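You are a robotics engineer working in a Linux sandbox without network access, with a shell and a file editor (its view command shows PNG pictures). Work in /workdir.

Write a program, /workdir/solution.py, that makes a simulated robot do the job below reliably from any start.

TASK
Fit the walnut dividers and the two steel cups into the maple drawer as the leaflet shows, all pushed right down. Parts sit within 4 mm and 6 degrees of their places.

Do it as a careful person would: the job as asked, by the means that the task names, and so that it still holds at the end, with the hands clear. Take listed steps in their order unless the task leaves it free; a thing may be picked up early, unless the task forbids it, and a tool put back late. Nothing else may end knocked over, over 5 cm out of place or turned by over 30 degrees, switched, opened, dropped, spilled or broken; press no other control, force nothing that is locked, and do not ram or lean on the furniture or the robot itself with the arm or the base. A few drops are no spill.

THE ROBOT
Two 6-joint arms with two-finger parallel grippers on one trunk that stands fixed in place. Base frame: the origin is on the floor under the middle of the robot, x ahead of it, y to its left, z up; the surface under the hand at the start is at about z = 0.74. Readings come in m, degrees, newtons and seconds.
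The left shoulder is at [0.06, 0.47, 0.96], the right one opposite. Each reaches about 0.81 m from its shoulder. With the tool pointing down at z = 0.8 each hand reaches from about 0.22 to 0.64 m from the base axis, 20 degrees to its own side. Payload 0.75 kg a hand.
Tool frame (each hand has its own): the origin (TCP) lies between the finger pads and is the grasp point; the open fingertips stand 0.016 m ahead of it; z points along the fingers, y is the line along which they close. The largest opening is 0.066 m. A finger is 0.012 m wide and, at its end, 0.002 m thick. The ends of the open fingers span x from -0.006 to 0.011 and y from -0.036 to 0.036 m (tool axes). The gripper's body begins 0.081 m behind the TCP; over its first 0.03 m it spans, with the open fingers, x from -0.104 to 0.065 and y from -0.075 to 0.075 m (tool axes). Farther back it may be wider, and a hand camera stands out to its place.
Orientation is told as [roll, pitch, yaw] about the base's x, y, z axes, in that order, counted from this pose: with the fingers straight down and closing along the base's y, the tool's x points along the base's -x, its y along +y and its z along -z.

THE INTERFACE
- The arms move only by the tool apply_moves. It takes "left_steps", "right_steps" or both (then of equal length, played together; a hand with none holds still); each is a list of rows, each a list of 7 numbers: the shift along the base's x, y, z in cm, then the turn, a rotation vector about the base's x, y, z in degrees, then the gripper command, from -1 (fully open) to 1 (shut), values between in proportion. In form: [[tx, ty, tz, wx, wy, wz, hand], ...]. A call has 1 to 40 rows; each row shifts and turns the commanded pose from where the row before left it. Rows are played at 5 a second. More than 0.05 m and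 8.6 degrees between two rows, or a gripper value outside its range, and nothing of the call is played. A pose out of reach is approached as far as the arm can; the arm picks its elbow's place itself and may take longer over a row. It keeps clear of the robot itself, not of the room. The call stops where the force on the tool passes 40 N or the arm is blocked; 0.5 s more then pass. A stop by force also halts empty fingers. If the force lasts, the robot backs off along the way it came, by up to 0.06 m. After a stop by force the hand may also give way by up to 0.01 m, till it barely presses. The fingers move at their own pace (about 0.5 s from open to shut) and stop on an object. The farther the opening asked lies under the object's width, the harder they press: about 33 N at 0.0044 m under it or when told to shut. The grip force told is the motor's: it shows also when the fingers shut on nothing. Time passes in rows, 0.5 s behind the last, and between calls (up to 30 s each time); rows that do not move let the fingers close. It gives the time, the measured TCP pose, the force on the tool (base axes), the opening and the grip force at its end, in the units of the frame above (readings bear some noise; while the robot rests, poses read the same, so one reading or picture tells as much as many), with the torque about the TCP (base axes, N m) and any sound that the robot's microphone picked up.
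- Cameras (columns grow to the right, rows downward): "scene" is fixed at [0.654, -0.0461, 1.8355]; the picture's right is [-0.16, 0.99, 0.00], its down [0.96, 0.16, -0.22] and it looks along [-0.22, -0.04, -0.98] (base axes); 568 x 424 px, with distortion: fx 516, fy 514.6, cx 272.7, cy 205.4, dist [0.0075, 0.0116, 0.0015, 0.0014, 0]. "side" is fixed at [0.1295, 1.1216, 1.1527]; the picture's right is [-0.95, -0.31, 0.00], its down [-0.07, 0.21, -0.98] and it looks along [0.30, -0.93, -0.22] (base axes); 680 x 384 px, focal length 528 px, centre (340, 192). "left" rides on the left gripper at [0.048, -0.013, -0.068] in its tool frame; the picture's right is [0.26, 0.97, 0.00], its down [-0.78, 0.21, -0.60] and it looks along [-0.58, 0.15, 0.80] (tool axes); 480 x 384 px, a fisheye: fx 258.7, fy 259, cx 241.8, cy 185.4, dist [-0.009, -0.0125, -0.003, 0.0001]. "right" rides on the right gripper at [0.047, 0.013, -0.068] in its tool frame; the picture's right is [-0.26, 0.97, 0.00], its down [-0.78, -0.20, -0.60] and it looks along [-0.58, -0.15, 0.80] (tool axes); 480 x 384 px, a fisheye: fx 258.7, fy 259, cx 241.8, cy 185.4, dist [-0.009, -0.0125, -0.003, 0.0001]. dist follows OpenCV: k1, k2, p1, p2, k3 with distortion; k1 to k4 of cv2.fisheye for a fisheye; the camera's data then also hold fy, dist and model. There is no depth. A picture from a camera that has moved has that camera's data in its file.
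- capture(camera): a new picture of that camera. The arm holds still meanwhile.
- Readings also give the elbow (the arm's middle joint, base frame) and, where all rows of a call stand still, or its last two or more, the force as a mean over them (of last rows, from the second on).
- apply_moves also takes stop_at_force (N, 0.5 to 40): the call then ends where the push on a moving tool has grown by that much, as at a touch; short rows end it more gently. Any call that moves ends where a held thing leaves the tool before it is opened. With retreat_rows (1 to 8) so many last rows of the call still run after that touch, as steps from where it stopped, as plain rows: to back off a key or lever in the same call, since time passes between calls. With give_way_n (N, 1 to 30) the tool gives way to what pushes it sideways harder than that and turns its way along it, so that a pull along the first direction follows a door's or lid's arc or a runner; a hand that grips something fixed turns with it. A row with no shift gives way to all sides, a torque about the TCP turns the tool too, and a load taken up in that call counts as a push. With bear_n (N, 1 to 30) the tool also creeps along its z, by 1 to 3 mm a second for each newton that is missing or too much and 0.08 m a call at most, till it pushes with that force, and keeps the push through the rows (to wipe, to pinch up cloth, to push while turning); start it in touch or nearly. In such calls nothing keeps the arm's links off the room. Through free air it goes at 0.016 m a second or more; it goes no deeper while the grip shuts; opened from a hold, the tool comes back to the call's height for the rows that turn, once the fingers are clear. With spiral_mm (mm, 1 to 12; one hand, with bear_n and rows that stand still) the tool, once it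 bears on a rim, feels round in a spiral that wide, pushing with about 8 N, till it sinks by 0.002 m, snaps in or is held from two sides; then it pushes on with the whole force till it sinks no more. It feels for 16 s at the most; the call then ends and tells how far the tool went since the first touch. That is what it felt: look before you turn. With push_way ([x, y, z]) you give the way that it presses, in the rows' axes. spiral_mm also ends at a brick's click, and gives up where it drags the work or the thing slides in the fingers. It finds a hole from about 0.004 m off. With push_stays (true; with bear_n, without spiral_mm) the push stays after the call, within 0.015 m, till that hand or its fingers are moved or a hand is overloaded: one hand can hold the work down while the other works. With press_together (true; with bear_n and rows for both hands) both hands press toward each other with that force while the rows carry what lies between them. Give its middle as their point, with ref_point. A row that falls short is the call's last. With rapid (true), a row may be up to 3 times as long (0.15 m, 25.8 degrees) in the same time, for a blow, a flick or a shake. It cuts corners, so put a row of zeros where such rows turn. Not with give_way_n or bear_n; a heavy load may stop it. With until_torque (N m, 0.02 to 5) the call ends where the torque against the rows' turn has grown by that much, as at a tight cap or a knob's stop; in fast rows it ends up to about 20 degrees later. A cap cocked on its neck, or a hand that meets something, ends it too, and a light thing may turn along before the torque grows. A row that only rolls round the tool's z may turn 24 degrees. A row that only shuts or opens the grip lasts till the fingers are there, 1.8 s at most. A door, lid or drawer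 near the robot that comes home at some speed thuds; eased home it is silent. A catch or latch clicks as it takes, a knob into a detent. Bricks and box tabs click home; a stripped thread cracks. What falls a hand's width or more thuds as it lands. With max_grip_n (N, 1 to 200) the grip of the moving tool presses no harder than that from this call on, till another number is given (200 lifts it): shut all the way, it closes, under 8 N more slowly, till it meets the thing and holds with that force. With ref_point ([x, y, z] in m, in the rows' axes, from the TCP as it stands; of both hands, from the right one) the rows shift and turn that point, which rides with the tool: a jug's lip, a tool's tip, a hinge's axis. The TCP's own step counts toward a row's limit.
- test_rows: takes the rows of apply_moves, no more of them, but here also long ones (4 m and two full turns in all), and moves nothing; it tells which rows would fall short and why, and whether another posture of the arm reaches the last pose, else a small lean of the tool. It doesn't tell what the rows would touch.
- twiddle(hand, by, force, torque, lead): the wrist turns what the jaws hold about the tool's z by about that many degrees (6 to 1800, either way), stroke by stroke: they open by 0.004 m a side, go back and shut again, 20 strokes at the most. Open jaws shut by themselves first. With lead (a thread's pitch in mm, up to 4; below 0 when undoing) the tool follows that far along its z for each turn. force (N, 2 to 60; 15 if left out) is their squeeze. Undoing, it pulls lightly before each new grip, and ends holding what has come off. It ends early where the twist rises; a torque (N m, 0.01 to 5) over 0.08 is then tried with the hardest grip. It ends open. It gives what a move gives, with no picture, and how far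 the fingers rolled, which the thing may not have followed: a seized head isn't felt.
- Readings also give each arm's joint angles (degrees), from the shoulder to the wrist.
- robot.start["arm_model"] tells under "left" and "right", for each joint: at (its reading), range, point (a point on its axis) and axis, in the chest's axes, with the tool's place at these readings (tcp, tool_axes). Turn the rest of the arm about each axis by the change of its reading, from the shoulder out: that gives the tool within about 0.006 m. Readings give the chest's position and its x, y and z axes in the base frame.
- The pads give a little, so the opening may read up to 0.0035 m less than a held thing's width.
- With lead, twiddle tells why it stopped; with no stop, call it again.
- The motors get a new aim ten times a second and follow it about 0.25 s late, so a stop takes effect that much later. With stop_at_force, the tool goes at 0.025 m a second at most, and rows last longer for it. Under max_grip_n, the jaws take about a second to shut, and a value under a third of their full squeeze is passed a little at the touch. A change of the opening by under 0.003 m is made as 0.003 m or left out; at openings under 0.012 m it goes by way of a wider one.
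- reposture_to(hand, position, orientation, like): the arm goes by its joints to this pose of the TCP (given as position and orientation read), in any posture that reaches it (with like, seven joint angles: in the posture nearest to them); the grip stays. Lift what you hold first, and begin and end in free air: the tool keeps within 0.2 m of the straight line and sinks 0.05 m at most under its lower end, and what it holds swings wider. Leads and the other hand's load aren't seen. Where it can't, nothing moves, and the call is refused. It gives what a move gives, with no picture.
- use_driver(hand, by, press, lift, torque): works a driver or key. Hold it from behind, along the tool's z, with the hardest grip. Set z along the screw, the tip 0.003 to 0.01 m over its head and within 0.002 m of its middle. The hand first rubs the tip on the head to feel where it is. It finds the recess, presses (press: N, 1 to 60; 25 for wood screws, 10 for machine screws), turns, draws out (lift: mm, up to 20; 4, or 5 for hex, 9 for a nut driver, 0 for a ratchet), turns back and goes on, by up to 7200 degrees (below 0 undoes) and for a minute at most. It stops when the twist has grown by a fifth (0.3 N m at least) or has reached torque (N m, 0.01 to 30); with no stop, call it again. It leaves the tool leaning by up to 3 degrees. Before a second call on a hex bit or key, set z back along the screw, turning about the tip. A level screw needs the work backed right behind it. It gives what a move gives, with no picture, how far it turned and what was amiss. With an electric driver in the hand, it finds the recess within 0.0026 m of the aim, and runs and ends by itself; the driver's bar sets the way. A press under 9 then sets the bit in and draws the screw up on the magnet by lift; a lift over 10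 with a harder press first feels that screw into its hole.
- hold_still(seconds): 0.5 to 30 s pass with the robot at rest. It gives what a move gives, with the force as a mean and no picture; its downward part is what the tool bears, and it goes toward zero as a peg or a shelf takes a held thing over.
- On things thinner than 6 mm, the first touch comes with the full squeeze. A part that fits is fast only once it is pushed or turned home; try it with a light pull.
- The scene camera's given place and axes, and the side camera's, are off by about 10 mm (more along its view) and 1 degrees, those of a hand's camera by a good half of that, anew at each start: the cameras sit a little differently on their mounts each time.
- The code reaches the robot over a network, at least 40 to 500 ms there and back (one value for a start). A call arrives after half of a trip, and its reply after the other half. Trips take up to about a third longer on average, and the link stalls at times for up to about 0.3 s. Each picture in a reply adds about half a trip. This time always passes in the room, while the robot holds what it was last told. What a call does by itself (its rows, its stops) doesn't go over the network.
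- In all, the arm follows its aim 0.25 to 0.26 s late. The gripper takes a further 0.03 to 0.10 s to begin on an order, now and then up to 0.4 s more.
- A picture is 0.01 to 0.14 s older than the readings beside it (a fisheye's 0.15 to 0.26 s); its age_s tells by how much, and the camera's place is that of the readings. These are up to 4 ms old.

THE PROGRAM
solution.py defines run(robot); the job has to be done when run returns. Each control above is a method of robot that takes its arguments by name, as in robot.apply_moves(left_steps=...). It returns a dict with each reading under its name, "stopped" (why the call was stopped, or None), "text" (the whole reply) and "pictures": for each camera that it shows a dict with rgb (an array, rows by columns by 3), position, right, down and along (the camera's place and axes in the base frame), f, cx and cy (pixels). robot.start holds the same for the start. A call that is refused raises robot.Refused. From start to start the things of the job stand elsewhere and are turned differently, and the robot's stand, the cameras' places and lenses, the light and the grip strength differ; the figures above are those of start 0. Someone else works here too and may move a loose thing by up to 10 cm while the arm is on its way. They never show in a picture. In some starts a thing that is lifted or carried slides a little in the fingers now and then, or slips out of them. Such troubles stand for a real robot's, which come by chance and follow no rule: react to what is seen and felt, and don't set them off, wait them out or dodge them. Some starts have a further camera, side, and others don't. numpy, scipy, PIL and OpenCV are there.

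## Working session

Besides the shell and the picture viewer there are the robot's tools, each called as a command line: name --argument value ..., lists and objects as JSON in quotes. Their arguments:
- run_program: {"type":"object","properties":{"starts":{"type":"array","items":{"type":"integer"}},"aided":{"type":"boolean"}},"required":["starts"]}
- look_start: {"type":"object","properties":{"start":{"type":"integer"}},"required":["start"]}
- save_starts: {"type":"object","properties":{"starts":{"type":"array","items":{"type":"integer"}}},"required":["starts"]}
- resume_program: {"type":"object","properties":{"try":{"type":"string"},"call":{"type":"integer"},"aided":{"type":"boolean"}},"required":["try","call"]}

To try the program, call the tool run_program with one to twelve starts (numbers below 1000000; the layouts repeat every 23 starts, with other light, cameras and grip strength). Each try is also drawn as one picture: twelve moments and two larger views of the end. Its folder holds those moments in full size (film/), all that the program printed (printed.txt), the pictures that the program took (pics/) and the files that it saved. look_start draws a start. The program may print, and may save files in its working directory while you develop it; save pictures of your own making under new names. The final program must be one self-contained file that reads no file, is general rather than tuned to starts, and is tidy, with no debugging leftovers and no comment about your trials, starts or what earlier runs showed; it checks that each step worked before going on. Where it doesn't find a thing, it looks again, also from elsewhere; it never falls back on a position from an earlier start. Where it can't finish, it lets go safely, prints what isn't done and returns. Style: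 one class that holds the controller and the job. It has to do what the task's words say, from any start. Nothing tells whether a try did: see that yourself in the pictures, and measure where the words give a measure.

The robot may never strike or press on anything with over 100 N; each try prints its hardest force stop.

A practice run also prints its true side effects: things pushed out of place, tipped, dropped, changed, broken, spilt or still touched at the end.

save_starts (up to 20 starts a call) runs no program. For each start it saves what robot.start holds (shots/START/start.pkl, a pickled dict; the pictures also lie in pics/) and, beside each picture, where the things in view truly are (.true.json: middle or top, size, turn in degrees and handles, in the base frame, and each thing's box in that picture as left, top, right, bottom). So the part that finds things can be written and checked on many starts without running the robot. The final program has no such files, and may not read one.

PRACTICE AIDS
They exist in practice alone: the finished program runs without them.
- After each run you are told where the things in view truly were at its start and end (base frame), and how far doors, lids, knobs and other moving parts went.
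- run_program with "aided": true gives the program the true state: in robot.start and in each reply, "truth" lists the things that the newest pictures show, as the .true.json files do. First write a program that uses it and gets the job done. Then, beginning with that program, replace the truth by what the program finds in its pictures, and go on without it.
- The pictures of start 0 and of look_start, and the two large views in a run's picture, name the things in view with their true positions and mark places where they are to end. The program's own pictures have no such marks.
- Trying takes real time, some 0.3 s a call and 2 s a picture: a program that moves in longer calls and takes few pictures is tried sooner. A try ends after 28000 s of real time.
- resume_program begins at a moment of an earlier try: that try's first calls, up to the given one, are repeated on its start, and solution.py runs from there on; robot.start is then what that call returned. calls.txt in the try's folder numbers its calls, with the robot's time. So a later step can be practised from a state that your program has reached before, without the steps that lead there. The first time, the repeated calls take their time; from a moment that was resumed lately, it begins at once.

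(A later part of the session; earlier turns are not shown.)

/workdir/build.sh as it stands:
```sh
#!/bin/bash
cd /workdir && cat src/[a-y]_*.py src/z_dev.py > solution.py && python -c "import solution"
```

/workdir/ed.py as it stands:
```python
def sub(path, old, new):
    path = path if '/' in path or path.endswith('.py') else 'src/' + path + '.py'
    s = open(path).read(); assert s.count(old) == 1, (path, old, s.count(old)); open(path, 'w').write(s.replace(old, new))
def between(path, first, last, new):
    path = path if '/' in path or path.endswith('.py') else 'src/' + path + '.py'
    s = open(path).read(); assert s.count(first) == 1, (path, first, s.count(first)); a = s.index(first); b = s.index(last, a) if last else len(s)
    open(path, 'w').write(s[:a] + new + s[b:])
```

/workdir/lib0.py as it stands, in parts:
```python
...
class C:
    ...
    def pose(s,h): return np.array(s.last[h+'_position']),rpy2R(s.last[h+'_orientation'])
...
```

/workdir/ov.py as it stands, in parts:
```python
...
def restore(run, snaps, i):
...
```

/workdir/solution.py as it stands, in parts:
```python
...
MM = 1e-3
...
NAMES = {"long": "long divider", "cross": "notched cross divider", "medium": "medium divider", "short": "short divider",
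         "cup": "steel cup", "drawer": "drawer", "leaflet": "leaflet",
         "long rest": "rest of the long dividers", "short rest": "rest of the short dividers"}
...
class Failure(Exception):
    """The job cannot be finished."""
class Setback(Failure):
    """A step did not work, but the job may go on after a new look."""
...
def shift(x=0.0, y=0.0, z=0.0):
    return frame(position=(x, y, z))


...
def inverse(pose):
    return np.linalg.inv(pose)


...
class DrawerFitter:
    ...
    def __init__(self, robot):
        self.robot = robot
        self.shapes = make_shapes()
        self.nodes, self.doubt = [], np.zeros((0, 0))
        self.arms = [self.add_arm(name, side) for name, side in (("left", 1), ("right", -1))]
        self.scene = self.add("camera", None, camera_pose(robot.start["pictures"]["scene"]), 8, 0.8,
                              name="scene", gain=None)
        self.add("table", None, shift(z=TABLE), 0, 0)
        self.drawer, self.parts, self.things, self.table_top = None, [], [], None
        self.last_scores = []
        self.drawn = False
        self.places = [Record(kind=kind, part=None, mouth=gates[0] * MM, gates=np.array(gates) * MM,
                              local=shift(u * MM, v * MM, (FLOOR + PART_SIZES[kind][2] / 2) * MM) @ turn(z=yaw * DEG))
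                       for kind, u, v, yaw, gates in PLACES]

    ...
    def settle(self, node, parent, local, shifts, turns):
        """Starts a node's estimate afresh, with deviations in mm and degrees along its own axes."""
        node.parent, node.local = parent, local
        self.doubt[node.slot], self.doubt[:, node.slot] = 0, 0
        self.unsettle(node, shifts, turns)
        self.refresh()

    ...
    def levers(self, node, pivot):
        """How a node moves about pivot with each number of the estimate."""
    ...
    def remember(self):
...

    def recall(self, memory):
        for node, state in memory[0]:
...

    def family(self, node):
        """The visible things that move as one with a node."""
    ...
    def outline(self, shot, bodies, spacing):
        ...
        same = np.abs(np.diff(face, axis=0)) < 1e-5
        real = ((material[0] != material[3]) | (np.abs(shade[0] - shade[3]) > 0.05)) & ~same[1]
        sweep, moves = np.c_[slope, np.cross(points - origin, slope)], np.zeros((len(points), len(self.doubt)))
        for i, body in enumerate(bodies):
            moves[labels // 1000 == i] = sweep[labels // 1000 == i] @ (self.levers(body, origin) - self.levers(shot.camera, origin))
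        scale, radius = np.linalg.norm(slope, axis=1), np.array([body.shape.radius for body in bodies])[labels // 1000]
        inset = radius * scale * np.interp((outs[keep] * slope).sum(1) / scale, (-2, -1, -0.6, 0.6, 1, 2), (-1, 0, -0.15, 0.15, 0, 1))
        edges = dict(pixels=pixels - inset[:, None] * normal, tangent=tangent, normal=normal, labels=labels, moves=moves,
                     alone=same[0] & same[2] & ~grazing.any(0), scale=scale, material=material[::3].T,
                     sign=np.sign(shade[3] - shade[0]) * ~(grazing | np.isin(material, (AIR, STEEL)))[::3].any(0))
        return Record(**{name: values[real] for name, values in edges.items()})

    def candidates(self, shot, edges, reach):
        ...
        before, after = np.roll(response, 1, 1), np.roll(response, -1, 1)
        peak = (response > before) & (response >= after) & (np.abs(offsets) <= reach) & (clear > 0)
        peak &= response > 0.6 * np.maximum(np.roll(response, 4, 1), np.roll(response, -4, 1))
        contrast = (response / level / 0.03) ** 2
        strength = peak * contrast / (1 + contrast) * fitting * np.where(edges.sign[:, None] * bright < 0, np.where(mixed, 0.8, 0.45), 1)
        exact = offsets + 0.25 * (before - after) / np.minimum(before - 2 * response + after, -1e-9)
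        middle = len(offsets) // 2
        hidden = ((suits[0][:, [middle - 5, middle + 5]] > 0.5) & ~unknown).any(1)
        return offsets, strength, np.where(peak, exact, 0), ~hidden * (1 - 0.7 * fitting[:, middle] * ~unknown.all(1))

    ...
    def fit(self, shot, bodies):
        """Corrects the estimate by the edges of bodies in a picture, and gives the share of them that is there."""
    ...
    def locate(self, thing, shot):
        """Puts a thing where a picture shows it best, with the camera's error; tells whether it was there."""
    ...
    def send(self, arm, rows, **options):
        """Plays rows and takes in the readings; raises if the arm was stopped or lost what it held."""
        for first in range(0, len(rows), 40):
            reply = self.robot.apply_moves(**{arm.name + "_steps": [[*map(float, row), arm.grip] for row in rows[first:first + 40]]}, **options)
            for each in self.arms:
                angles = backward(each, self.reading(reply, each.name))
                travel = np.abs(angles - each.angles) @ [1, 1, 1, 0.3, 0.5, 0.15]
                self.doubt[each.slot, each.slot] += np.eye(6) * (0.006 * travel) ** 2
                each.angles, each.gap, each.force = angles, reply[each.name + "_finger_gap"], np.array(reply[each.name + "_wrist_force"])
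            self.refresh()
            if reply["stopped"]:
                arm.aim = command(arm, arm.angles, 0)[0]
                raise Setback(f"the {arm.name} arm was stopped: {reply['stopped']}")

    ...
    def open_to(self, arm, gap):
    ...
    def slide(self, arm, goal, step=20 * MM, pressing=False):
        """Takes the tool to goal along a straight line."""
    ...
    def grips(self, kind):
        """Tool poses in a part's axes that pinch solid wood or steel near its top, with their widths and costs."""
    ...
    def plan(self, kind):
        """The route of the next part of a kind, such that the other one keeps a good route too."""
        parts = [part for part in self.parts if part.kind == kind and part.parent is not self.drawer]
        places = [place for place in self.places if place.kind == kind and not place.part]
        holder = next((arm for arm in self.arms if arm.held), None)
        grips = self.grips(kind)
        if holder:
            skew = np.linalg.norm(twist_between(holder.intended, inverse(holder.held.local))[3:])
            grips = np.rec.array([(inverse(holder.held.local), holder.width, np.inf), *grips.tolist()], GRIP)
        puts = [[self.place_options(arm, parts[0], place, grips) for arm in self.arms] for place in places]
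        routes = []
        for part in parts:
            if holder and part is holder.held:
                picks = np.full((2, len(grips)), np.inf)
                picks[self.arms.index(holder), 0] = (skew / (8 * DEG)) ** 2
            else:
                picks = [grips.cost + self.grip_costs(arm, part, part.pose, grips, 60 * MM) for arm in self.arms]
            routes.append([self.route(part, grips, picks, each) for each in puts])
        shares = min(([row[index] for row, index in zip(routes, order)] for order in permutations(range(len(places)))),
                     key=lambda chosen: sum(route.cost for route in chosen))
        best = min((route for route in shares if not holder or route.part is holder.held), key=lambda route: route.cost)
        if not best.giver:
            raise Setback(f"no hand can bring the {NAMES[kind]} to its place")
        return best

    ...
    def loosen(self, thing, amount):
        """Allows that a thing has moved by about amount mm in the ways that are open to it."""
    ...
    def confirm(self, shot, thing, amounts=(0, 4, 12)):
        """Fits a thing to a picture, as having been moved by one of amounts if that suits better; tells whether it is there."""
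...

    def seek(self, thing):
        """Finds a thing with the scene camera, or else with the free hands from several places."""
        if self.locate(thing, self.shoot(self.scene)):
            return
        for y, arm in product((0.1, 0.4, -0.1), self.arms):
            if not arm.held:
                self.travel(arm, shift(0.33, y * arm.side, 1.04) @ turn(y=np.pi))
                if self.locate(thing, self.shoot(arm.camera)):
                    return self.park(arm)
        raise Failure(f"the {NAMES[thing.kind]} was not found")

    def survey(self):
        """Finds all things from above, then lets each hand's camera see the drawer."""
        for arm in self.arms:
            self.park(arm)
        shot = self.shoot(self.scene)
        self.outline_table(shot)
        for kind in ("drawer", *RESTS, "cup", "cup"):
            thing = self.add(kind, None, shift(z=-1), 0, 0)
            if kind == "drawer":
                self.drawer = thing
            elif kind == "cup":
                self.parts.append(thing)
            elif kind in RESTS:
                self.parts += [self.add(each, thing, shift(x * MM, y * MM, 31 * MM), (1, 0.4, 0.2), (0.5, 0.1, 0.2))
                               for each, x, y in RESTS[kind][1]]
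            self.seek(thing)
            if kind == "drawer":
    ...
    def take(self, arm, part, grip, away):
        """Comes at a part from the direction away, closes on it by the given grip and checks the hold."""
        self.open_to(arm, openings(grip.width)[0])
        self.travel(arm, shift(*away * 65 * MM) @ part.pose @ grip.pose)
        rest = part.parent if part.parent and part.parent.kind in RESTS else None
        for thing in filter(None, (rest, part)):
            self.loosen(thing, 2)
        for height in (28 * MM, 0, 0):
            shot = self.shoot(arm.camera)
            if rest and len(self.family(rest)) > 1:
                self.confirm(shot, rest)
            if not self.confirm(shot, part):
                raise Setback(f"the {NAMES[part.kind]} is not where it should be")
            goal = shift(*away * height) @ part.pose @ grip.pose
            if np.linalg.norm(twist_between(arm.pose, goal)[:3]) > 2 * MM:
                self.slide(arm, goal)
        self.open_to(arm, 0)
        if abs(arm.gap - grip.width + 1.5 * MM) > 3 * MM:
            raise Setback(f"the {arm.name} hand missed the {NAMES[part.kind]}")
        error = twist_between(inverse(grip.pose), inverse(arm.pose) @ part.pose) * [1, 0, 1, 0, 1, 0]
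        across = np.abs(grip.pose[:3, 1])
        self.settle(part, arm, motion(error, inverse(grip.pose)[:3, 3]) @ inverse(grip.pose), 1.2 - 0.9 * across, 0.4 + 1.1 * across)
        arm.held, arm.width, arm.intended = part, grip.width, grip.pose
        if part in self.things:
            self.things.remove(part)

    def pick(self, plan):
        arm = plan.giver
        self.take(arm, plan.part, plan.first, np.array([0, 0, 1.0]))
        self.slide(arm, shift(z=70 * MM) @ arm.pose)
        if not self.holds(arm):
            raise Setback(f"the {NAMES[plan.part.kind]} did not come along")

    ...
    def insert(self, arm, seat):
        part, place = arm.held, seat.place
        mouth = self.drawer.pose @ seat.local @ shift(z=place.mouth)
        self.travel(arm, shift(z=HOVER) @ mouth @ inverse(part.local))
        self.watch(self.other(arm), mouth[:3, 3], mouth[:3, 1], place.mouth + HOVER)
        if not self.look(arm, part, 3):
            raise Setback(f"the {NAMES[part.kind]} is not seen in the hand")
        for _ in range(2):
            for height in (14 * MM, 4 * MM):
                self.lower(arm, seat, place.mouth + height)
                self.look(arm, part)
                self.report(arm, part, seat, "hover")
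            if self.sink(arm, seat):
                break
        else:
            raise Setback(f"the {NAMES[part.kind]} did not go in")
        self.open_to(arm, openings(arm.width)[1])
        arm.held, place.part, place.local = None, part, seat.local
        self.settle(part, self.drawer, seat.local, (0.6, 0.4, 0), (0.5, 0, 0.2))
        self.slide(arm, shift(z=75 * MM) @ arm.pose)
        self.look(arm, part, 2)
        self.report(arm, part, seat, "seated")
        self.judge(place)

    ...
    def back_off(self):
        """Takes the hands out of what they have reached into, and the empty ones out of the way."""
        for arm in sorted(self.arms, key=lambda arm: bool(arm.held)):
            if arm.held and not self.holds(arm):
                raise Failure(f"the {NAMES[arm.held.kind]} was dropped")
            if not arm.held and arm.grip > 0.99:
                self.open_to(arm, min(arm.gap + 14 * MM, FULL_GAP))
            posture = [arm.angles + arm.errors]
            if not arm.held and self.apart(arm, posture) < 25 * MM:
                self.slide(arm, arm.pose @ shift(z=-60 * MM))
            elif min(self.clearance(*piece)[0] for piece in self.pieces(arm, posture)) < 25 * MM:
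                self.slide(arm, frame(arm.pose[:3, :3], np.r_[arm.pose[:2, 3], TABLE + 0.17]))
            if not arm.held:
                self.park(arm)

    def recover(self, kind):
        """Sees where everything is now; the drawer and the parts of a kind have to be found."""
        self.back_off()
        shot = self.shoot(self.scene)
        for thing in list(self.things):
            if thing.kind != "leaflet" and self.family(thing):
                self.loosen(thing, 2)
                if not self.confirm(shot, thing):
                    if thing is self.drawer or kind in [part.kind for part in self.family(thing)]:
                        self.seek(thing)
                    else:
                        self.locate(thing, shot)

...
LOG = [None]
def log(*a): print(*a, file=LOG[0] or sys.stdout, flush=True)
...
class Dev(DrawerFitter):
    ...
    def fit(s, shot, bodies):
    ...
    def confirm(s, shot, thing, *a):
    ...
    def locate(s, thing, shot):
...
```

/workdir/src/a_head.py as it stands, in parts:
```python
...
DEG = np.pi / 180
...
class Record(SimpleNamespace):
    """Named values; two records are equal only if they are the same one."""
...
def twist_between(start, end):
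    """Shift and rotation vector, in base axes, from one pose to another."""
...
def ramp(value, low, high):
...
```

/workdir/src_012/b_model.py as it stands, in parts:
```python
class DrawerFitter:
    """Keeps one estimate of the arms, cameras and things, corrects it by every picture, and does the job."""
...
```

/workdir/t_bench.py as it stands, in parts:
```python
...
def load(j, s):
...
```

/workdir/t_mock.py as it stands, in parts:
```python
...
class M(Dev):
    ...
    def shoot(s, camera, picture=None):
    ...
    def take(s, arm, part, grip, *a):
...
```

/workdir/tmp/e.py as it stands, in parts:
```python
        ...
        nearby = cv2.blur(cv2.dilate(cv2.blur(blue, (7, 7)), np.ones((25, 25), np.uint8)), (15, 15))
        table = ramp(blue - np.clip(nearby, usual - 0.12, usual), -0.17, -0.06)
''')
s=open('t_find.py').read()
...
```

```bash
cd /workdir; export OMP_NUM_THREADS=1 OPENBLAS_NUM_THREADS=1; python3 - <<'E'
from ed import *
sub('c_find',"-0.17, -0.06)\n","-0.17, -0.06) * ramp(logs[..., 1], -1.4, -1.05)\n")
E
./build.sh; (V=1 python3 t_find.py r > tmp/r.txt 2>&1 &  python3 t_find.py s > tmp/s.txt 2>&1; wait); cat tmp/r.txt | sed 's/ lf [^ ]*\( -*[0-9]* -*[0-9]*)\)*//' | awk '{printf "%s %s %s; ", $1,$3,$5} /WRONG|LOST/{print $0}'; echo; grep -v "dr:" tmp/s.txt | cut -c1-14 | tr '\n' ' '; cat t_z.py; python3 t_z.py 012_46:336 012_46:375 012_46:378
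```

```text
010_0 cu:0.19 cu:0.12; 010_11 cu:0.17 cu:0.07; 010_17 cu:0.26 cu:0.10; 010_2 cu:0.17 cu:0.10; 010_22 cu:0.11 cu:0.12; 010_6 cu:0.21 cu:0.11; 011_23 cu:0.17 cu:0.09; 011_25 cu:0.06 cu:0.05; 011_29 cu:0.19 cu:0.13; 011_34 cu:0.12 cu:0.08; 012_46 cu:0.22 cu:0.12; 012_47 cu:0.16 cu:0.09; 012_49 cu:0.19 cu:0.20; 012_50 cu:0.13 cu:0.12; 012_51 cu:0.18 cu:0.09; 012_52 cu:0.21 cu:0.12; 012_53 cu:0.10 cu:0.05; 012_54 cu:0.14 cu:0.08; 
18 T208x-547 l 100 T187x-496  110 T214x-544  112 T205x-469  122 T229x-463  132 T226x-580  from ov import *
import solution; solution.VERBOSE = False; solution.LOG[0] = open('/dev/null', 'w')
ims = []
for arg in sys.argv[1:]:
    r, i = arg.split(':'); i = int(i)
    run = 'runs/' + r.replace('_', '_start'); snaps = pickle.load(open(run + '/snaps.pkl', 'rb'))[0]
    j, shot, bodies, f = restore(run, snaps, i); part = bodies[0]; p0 = part.local.copy()
    e = j.outline(shot, bodies, 5); c = e.pixels.mean(0); S_ = 4; h, w = shot.picture['rgb'].shape[:2]
    x0, y0 = int(np.clip((w - c[0]) - 60, 0, w - 120)) * S_, int(np.clip((h - c[1]) - 100, 0, h - 200)) * S_
    crop = lambda im: im[y0:y0 + 200 * S_, x0:x0 + 120 * S_].copy()
    ims.append(crop(draw(j, shot, bodies, S_, False))); ims.append(crop(draw(j, shot, bodies, S_)))
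    across = np.abs(part.local[1, :3]); j.unsettle(part, 1.0 * across, 2 * (1 - across)); s = j.fit(shot, bodies)
    print(arg, '%.2f' % s, twist_between(p0, part.local) / np.repeat([MM, DEG], 3), Rotation.from_matrix(part.local[:3, :3]).as_euler('yxz', degrees=True), part.local[:3, 3] / MM)
    ims.append(crop(draw(j, shot, bodies, S_)))
sheet(ims, 3 if len(ims) == 3 else 6, 'tmp/ov.png')
012_46:336 0.55 [ 0.2 -0.   0.  -0.2  0.  -0.2] [ 0.  -0.1 -0.1] [-69.8  27.7  31. ]
012_46:375 0.73 [-0.1  0.   0.1  0.   0.7 -0.1] [-142.2    0.    -0.2] [-5.7 -0.1 24.4]
012_46:378 0.75 [-0.   0.1  0.  -0.1  0.1 -0.4] [-142.4   -0.1   -0.5] [-5.8  0.1 24.3]
```

View /workdir/tmp/ov.png

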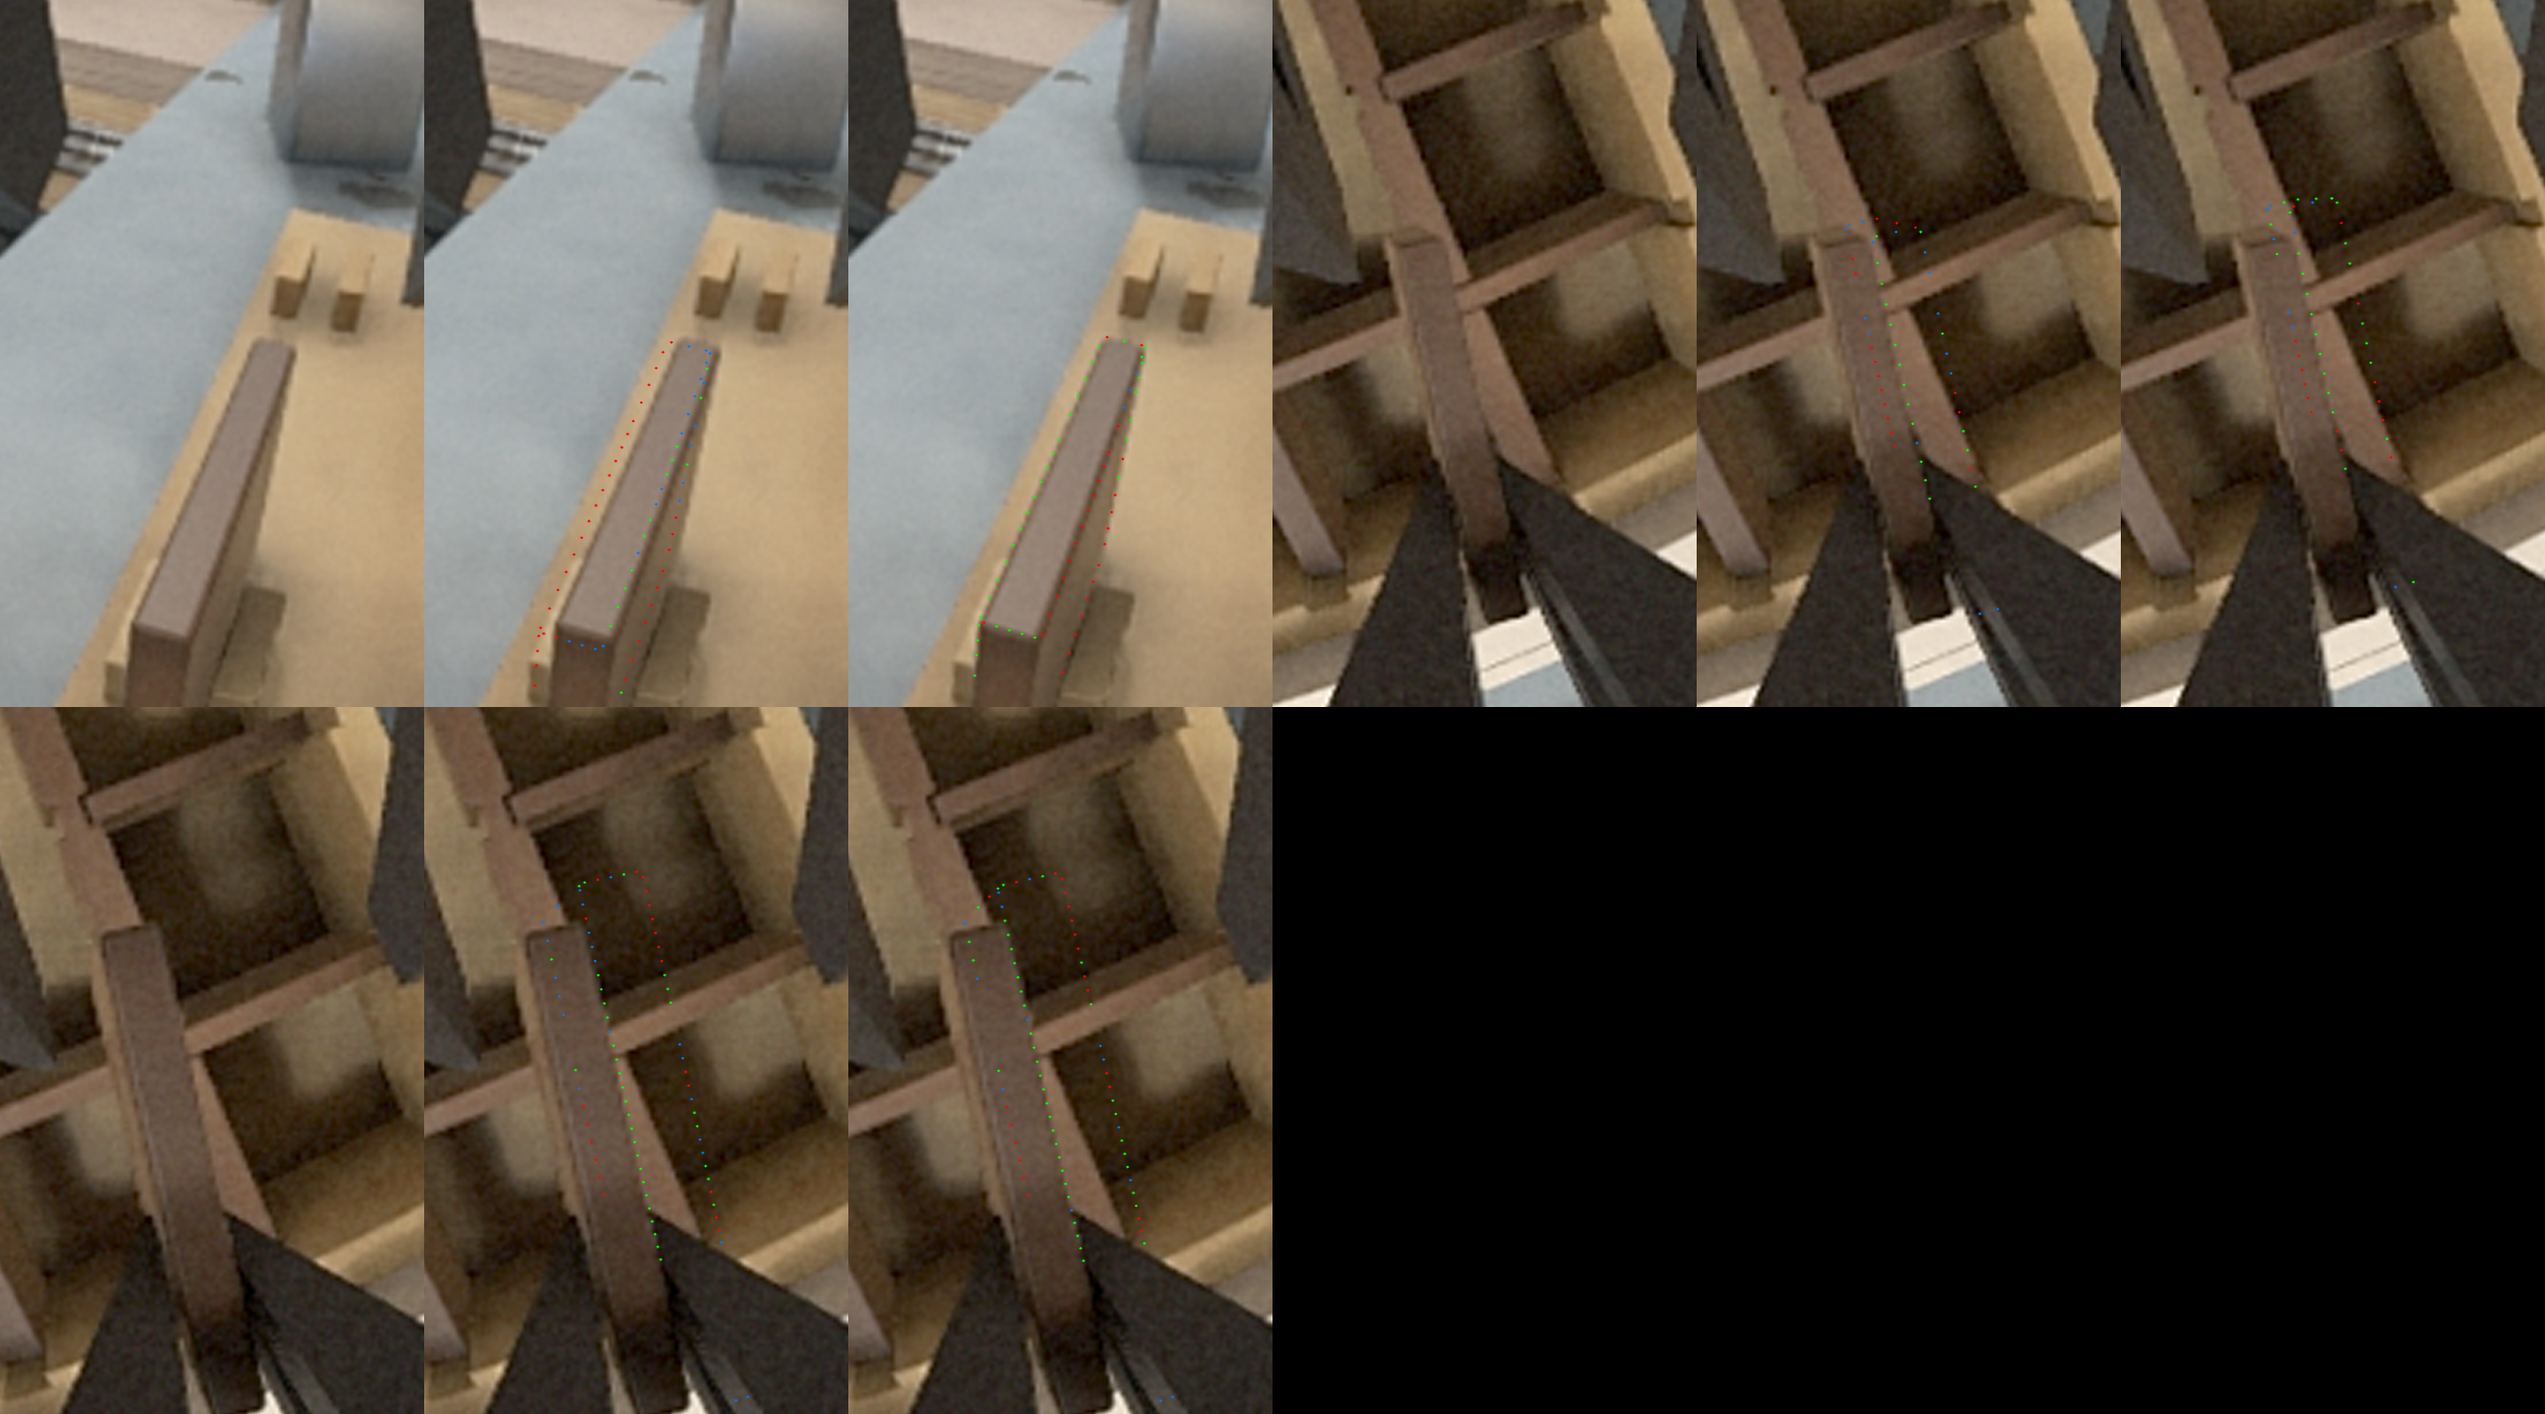

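```bash
cd /workdir; export OMP_NUM_THREADS=1 OPENBLAS_NUM_THREADS=1; cat > tmp/b.py <<'E'
import sys; sys.path.insert(0,'.')
from ov import *
import solution; solution.VERBOSE = False; solution.LOG[0] = open('/dev/null', 'w')
# all first views of hand-overs
for run in sorted(glob.glob('runs/01[12]_start*')):
    snaps = pickle.load(open(run + '/snaps.pkl', 'rb'))[0]; lines=open(run+'/log.txt').read().split('\n')
    for k,l in enumerate(lines):
        if 'PLAN' in l and 'held' in l and l.count('at=')==2 and 'fit#' in lines[k+1]:
            i=int(lines[k+1].split('#')[1].split()[0])
            j, shot, bodies, f = restore(run, snaps, i); part=bodies[0]; m=j.remember()
            rel=lambda: inverse(shot.camera.parent.pose)@part.pose
            r0=rel(); L=j.levers(part,part.pose[:3,3])-j.levers(shot.camera,part.pose[:3,3]); n=part.pose[:3,1]; sd=np.sqrt(n@L[:3]@j.doubt@L[:3].T@n)/MM
            a=j.fit(shot,bodies); d1=(inverse(r0)@rel())[:3,3]/MM
            j.recall(m); j.loosen(j.drawer,.2); ok=j.confirm(shot,j.drawer); d2=(inverse(r0)@rel())[:3,3]/MM; b=j.fit(shot,bodies); d3=(inverse(r0)@rel())[:3,3]/MM
            print(run[-2:],i,part.kind,'sd %.1f'%sd,'%.2f'%a,d1,'|',ok,d2,'%.2f'%b,d3)
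E
python3 tmp/b.py 2>&1 | sed 's/  */ /g'
```

```text
23 258 medium sd 20.2 0.90 [-1.4 0.5 0.9] | True [-1.4 0.5 0.3] 0.88 [0.1 0.1 4.1]
25 216 medium sd 19.6 0.88 [-0.2 -1.4 0.2] | True [-1.7 -1.5 -0. ] 0.87 [-0.3 -1.3 0.1]
25 277 medium sd 7.9 0.91 [ 1.1 2.4 -0.6] | True [ 1.8 -1.3 2.1] 0.91 [ 1.4 2.4 -0.7]
25 418 short sd 13.7 0.70 [ 4.7 -1.8 -3.7] | True [ 1.5 -0.5 0.1] 0.74 [ 2.1 -0.9 2.4]
25 524 cup sd 19.9 0.87 [-3.1 4.7 -3.2] | True [ 0.5 -1.2 -0.3] 0.87 [-2.9 4.6 -3.2]
29 182 cross sd 17.3 0.86 [ 9. 2.2 12.1] | True [-1.8 1. 0.5] 0.72 [-0. 3.4 0.3]
29 741 cross sd 17.1 0.53 [1.4 5. 4.3] | True [0. 1.2 0.4] 0.57 [0.6 4.6 2.5]
29 753 cross sd 23.5 0.71 [16.8 0.7 11.1] | True [-0.1 1.2 0.2] 0.52 [0.9 4.7 1.4]
29 771 cross sd 16.2 0.70 [-1.4 0.2 -2.5] | True [-19. 3.5 -10. ] 0.49 [-19.2 1.3 -10.5]
34 62 long sd 19.1 0.89 [ 0.8 0.7 -0.9] | True [-0.3 -1.6 1.2] 0.93 [ 0.5 0.7 -1. ]
34 162 cross sd 18.0 0.92 [ 0.6 1.8 -1.3] | True [ 1.2 0.5 -1.8] 0.93 [ 0.6 1.8 -1.8]
34 505 cup sd 12.3 0.77 [ 0.5 2. -1.6] | True [ 0.8 -0.7 -1.9] 0.73 [ 0.4 1.9 -2.2]
46 182 medium sd 19.1 0.86 [-4.1 3.8 -5.3] | True [-0.4 -0.1 -0.3] 0.83 [-0.5 2.4 -0.2]
46 235 medium sd 18.7 0.86 [0.7 0.1 2.1] | True [-1.3 0.1 0. ] 0.86 [-0.6 0.3 1.1]
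46 375 short sd 20.0 0.67 [4.2 1.2 6.1] | True [ 2.9 2.4 -2. ] 0.67 [1.6 0.5 1.2]
46 392 short sd 18.4 0.60 [ 0.6 -0.6 2.2] | True [ 1.7 1. -3.9] 0.61 [ 2.7 5.6 -5.3]
46 403 short sd 25.8 0.66 [3.9 7. 7. ] | True [ 1.1 1.6 -4.2] 0.61 [ 2.1 -0.8 -3.7]
47 131 cross sd 18.9 0.92 [-2.8 -0.8 7.1] | True [ 0.7 -0.1 0.9] 0.91 [ 2.5 -0.6 5.3]
50 147 cross sd 21.2 0.90 [-3.1 1.5 -0.9] | True [-1.9 0.7 0.3] 0.90 [-2.3 1.6 -0.1]
51 137 cross sd 17.4 0.84 [ 1.9 -0.7 -15.6] | True [ 4.4 -2. -1.1] 0.78 [ 6.4 -0.3 -8.8]
53 136 cross sd 21.3 0.92 [ 1.3 1.5 -4.5] | True [-0.5 0.9 -0.4] 0.90 [ 1.8 1.6 -4. ]
54 144 cross sd 20.4 0.81 [11. -0.6 -5.2] | True [-1.4 -0.2 0. ] 0.88 [ 5.9 -1.1 -11.1]
54 251 medium sd 8.5 0.81 [-0.3 -0.9 -4.5] | True [ 0.9 -0. -2.5] 0.76 [ 0.5 -1. -4. ]
```

```bash
cd /workdir; export OMP_NUM_THREADS=1 OPENBLAS_NUM_THREADS=1; cat > tmp/c.py <<'E'
import sys; sys.path.insert(0,'.')
from ov import *
def state(sn):
    sn=pickle.loads(sn); j = S.DrawerFitter.__new__(S.Dev); j.nodes=[Record(**n) for n in sn['nodes']]; j.doubt=sn['doubt'].astype(float)
    for n in j.nodes: n.parent = None if n.parent is None else j.nodes[n.parent]
    return j, j.nodes[sn['cam']], j.nodes[sn['bodies'][0]], sn
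R=[]; E={}
for run in sorted(glob.glob('runs/012_start*')):
    snaps = pickle.load(open(run + '/snaps.pkl', 'rb'))[0]
    for i in range(14,len(snaps)-1):
        j,cam,b,sn=state(snaps[i])
        if b.kind!='drawer' or not cam.parent: continue
        k,cam2,b2,sn2=state(snaps[i+1]); cam2=k.nodes[sn['cam']]; b2=k.nodes[sn['bodies'][0]]
        p=cam.parent.pose[:3,3]; L=j.levers(cam,p)-j.levers(b,p); C=L@j.doubt@L.T
        if np.sqrt(np.trace(C[:3,:3]))<6*MM or sn2['call']>sn['call']+1: continue
        t0=cam.parent.pose; t1=b.pose@inverse(b2.pose)@cam2.pose@inverse(cam.local)
        tw=twist_between(t0,t1)
        if np.linalg.norm(tw)>1e-9: R.append(np.r_[tw/np.repeat([MM,DEG],3), np.sqrt(np.diag(C))/np.repeat([MM,DEG],3)])
        E.setdefault((run[-2:],cam.name),[]).append(cam2.parent.errors/DEG)
R=np.array(R); print(len(R)); np.set_printoptions(precision=2)
print('rms',np.sqrt((R[:,:6]**2).mean(0)),'max',abs(R[:,:6]).max(0),'pred',np.sqrt((R[:,6:]**2).mean(0)))
for k,v in E.items(): print(k,len(v),np.mean(v,0),np.std(v,0))
E
python3 tmp/c.py 2>&1 | sed 's/  */ /g'
```

```text
112
rms [1.41 1.05 1.98 0.29 0.27 0.26] max [5.49 3.8 5.66 1.06 1.34 0.72] pred [10.1 8.99 12.9 1.55 1.76 1.79]
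('46', 'left') 6 [-0.66 0.35 -0.62 1.12 0.08 1.11] [0.06 0.09 0.18 0.16 0.14 0.3 ]
('46', 'right') 7 [-0.75 0.17 -0.26 0.71 1.72 1.53] [0.09 0.13 0.23 0.1 0.2 0.3 ]
('47', 'left') 9 [ 0.46 0.1 -0.06 0.81 0.39 -0.13] [0.14 0.15 0.23 0.14 0.21 0.3 ]
('47', 'right') 8 [-0.15 0.49 -0.76 1.47 -1.13 3.66] [0.08 0.12 0.27 0.37 0.17 0.38]
('49', 'left') 2 [ 0.08 0.06 -0.06 1.31 2.3 -0.3 ] [0.05 0.15 0.26 0.28 0. 0.14]
('49', 'right') 3 [-1.05 -0.48 0.61 3.59 -0.01 2.9 ] [0.08 0.02 0.06 0.12 0.04 0.14]
('50', 'left') 9 [-0.39 0.18 -0.09 1.91 0.41 0.7 ] [0.07 0.15 0.28 0.1 0.17 0.27]
('50', 'right') 11 [-0.69 -0.17 0.36 2.1 -0.53 0.23] [0.07 0.12 0.17 0.12 0.16 0.13]
('51', 'left') 10 [ 2.48 -0.05 -0.74 -5.62 3.42 0.54] [0.21 0.18 0.36 0.36 0.29 0.6 ]
('51', 'right') 9 [ 1.62 0.39 0.08 -4.4 -0.24 -0.12] [0.16 0.14 0.39 0.35 0.25 0.4 ]
('53', 'left') 8 [ 0.56 -0.02 0.02 0.01 1.02 -0.28] [0.03 0.2 0.38 0.11 0.26 0.22]
('53', 'right') 8 [ 0.44 -0.13 0.49 -0.16 -2.2 1.04] [0.06 0.24 0.31 0.14 0.28 0.16]
('54', 'left') 14 [-0.53 0.08 0.04 0.77 -1.45 3.44] [0.07 0.14 0.26 0.14 0.15 0.27]
('54', 'right') 9 [-0.69 0.1 -0.33 0.7 1.25 1.12] [0.1 0.13 0.24 0.25 0.25 0.26]
```

```bash
cd /workdir; export OMP_NUM_THREADS=1 OPENBLAS_NUM_THREADS=1; cat > tmp/e.py <<'E'
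import sys; sys.path.insert(0,'.')
from ed import *
sub('d_move','np.eye(6) * (0.006 * travel) ** 2','np.eye(6) * (0.13 * DEG) ** 2 * travel')
sub('c_eyes','alone=same[0] & same[2] & ~grazing.any(0), scale','alone=same[0] & same[2] & ~grazing.any(0), faint=grazing.any(0), scale')
sub('c_eyes','''        return offsets, strength, np.where(peak, exact, 0), ~hidden * (1 - 0.7 * fitting[:, middle] * ~unknown.all(1))''',
'''        telling = ~hidden * np.where(edges.faint, 0.3, 1 - 0.7 * fitting[:, middle] * ~unknown.all(1))
        return offsets, strength, np.where(peak, exact, 0), telling''')
between('f_job','        for height in (28 * MM, 0, 0):','        self.open_to(arm, 0)\n        if abs(arm.gap','''        for step, height in enumerate((28 * MM, 0, 0)):
            shot = self.shoot(arm.camera)
            if rest and len(self.family(rest)) > 1:
                self.confirm(shot, rest)
            elif part.parent in self.arms and not step:
                self.confirm(shot, self.drawer, (0,))
            if not self.confirm(shot, part) and step < 2:
                self.shunned.append(grip.pose)
                raise Setback(f"the {NAMES[part.kind]} is not where it should be")
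            goal = shift(*away * height) @ part.pose @ grip.pose
            if np.linalg.norm(twist_between(arm.pose, goal)[:3]) > 2 * MM:
                self.slide(arm, goal)
''')
sub('f_job','''        arm = plan.giver
        self.take(''','''        arm = plan.giver
        plan.part.home = plan.part.parent, plan.part.local
        self.take(''')
sub('f_job','''        arm.held, place.part, place.local = None, part, seat.local
''','''        arm.held, place.part, place.local, self.shunned = None, part, seat.local, []
''')
sub('b_model','        self.drawn = False\n','        self.drawn, self.shunned, self.lost = False, [], None\n')
sub('e_plan','''        grips = self.grips(kind)
        if holder:''','''        grips = self.grips(kind)
        alike = sum((grips.pose[:, :3, :3] * pose[:3, :3]).sum((1, 2)) > 1 + 2 * np.cos(20 * DEG) for pose in self.shunned)
        grips.cost += 3 * np.maximum(alike - 1, 0)
        if holder:''')
sub('f_job','''                raise Failure(f"the {NAMES[arm.held.kind]} was dropped")
''','''                print(f"the {NAMES[arm.held.kind]} has left the {arm.name} hand")
                self.lost, arm.held = arm.held, None
                self.settle(self.lost, None, shift(z=-1), 0, 0)
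''')
sub('f_job','''        shot = self.shoot(self.scene)
        for thing in list(self.things):''','''        shot = self.shoot(self.scene)
        if self.lost:
            self.retrieve(self.lost, shot)
            self.lost = None
        for thing in list(self.things):''')
sub('f_job','''    def recover(self, kind):''','''    def retrieve(self, part, shot):
        """Finds a part that has left the hand, where it was taken from or elsewhere."""
        self.settle(part, *part.home, 1, 1)
        if self.confirm(shot, part):
            self.things += [part] * (part.parent is None)
        elif part.kind == "cup":
            self.seek(part)
        else:
            raise Failure(f"the {NAMES[part.kind]} was dropped")

    def recover(self, kind):''')
sub('f_job','''                if not self.confirm(shot, thing):
                    if thing is self.drawer''','''                if thing.kind == kind and len(self.shunned) > 2:
                    self.seek(thing, closely=True)
                elif not self.confirm(shot, thing):
                    if thing is self.drawer''')
sub('f_job','''    def seek(self, thing):''','''    def seek(self, thing, closely=False):''')
sub('f_job','''        if self.locate(thing, self.shoot(self.scene)):''','''        if not closely and self.locate(thing, self.shoot(self.scene)):''')
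E
python3 tmp/e.py; ./build.sh; python3 - <<'E'
from ov import *
import solution; solution.VERBOSE = False; solution.LOG[0] = open('/dev/null', 'w')
run='runs/012_start46'; snaps = pickle.load(open(run + '/snaps.pkl', 'rb'))[0]
for i in (336,345,354,365,366):
    j, shot, bodies, f = restore(run, snaps, i); print(round(j.fit(shot,bodies),2),end=' ')
E
timeout 500 python3 t_mock.py 7 2>&1 | tail -3 | cut -c1-400
```

```text
0.73 0.74 0.74 0.76 0.78 7 sim 746 pics 210 cpu 49 |lo:r r0.0/0(25,28)|lo:r r0.2/0(31,22)|cr:r r0.0/0(25,25)|cr:r >l2.7/0 l0.0/0(25,25)|me:l l0.7/0(25,25)|me:l >r3.4/0 r0.2/0(25,25)|sh:l l0.2/0(25,25)|sh:l l1.2/0(25,25)|cuw:l l0.7/5(20,40)|cuw:l l1.4/0(20,25)
```

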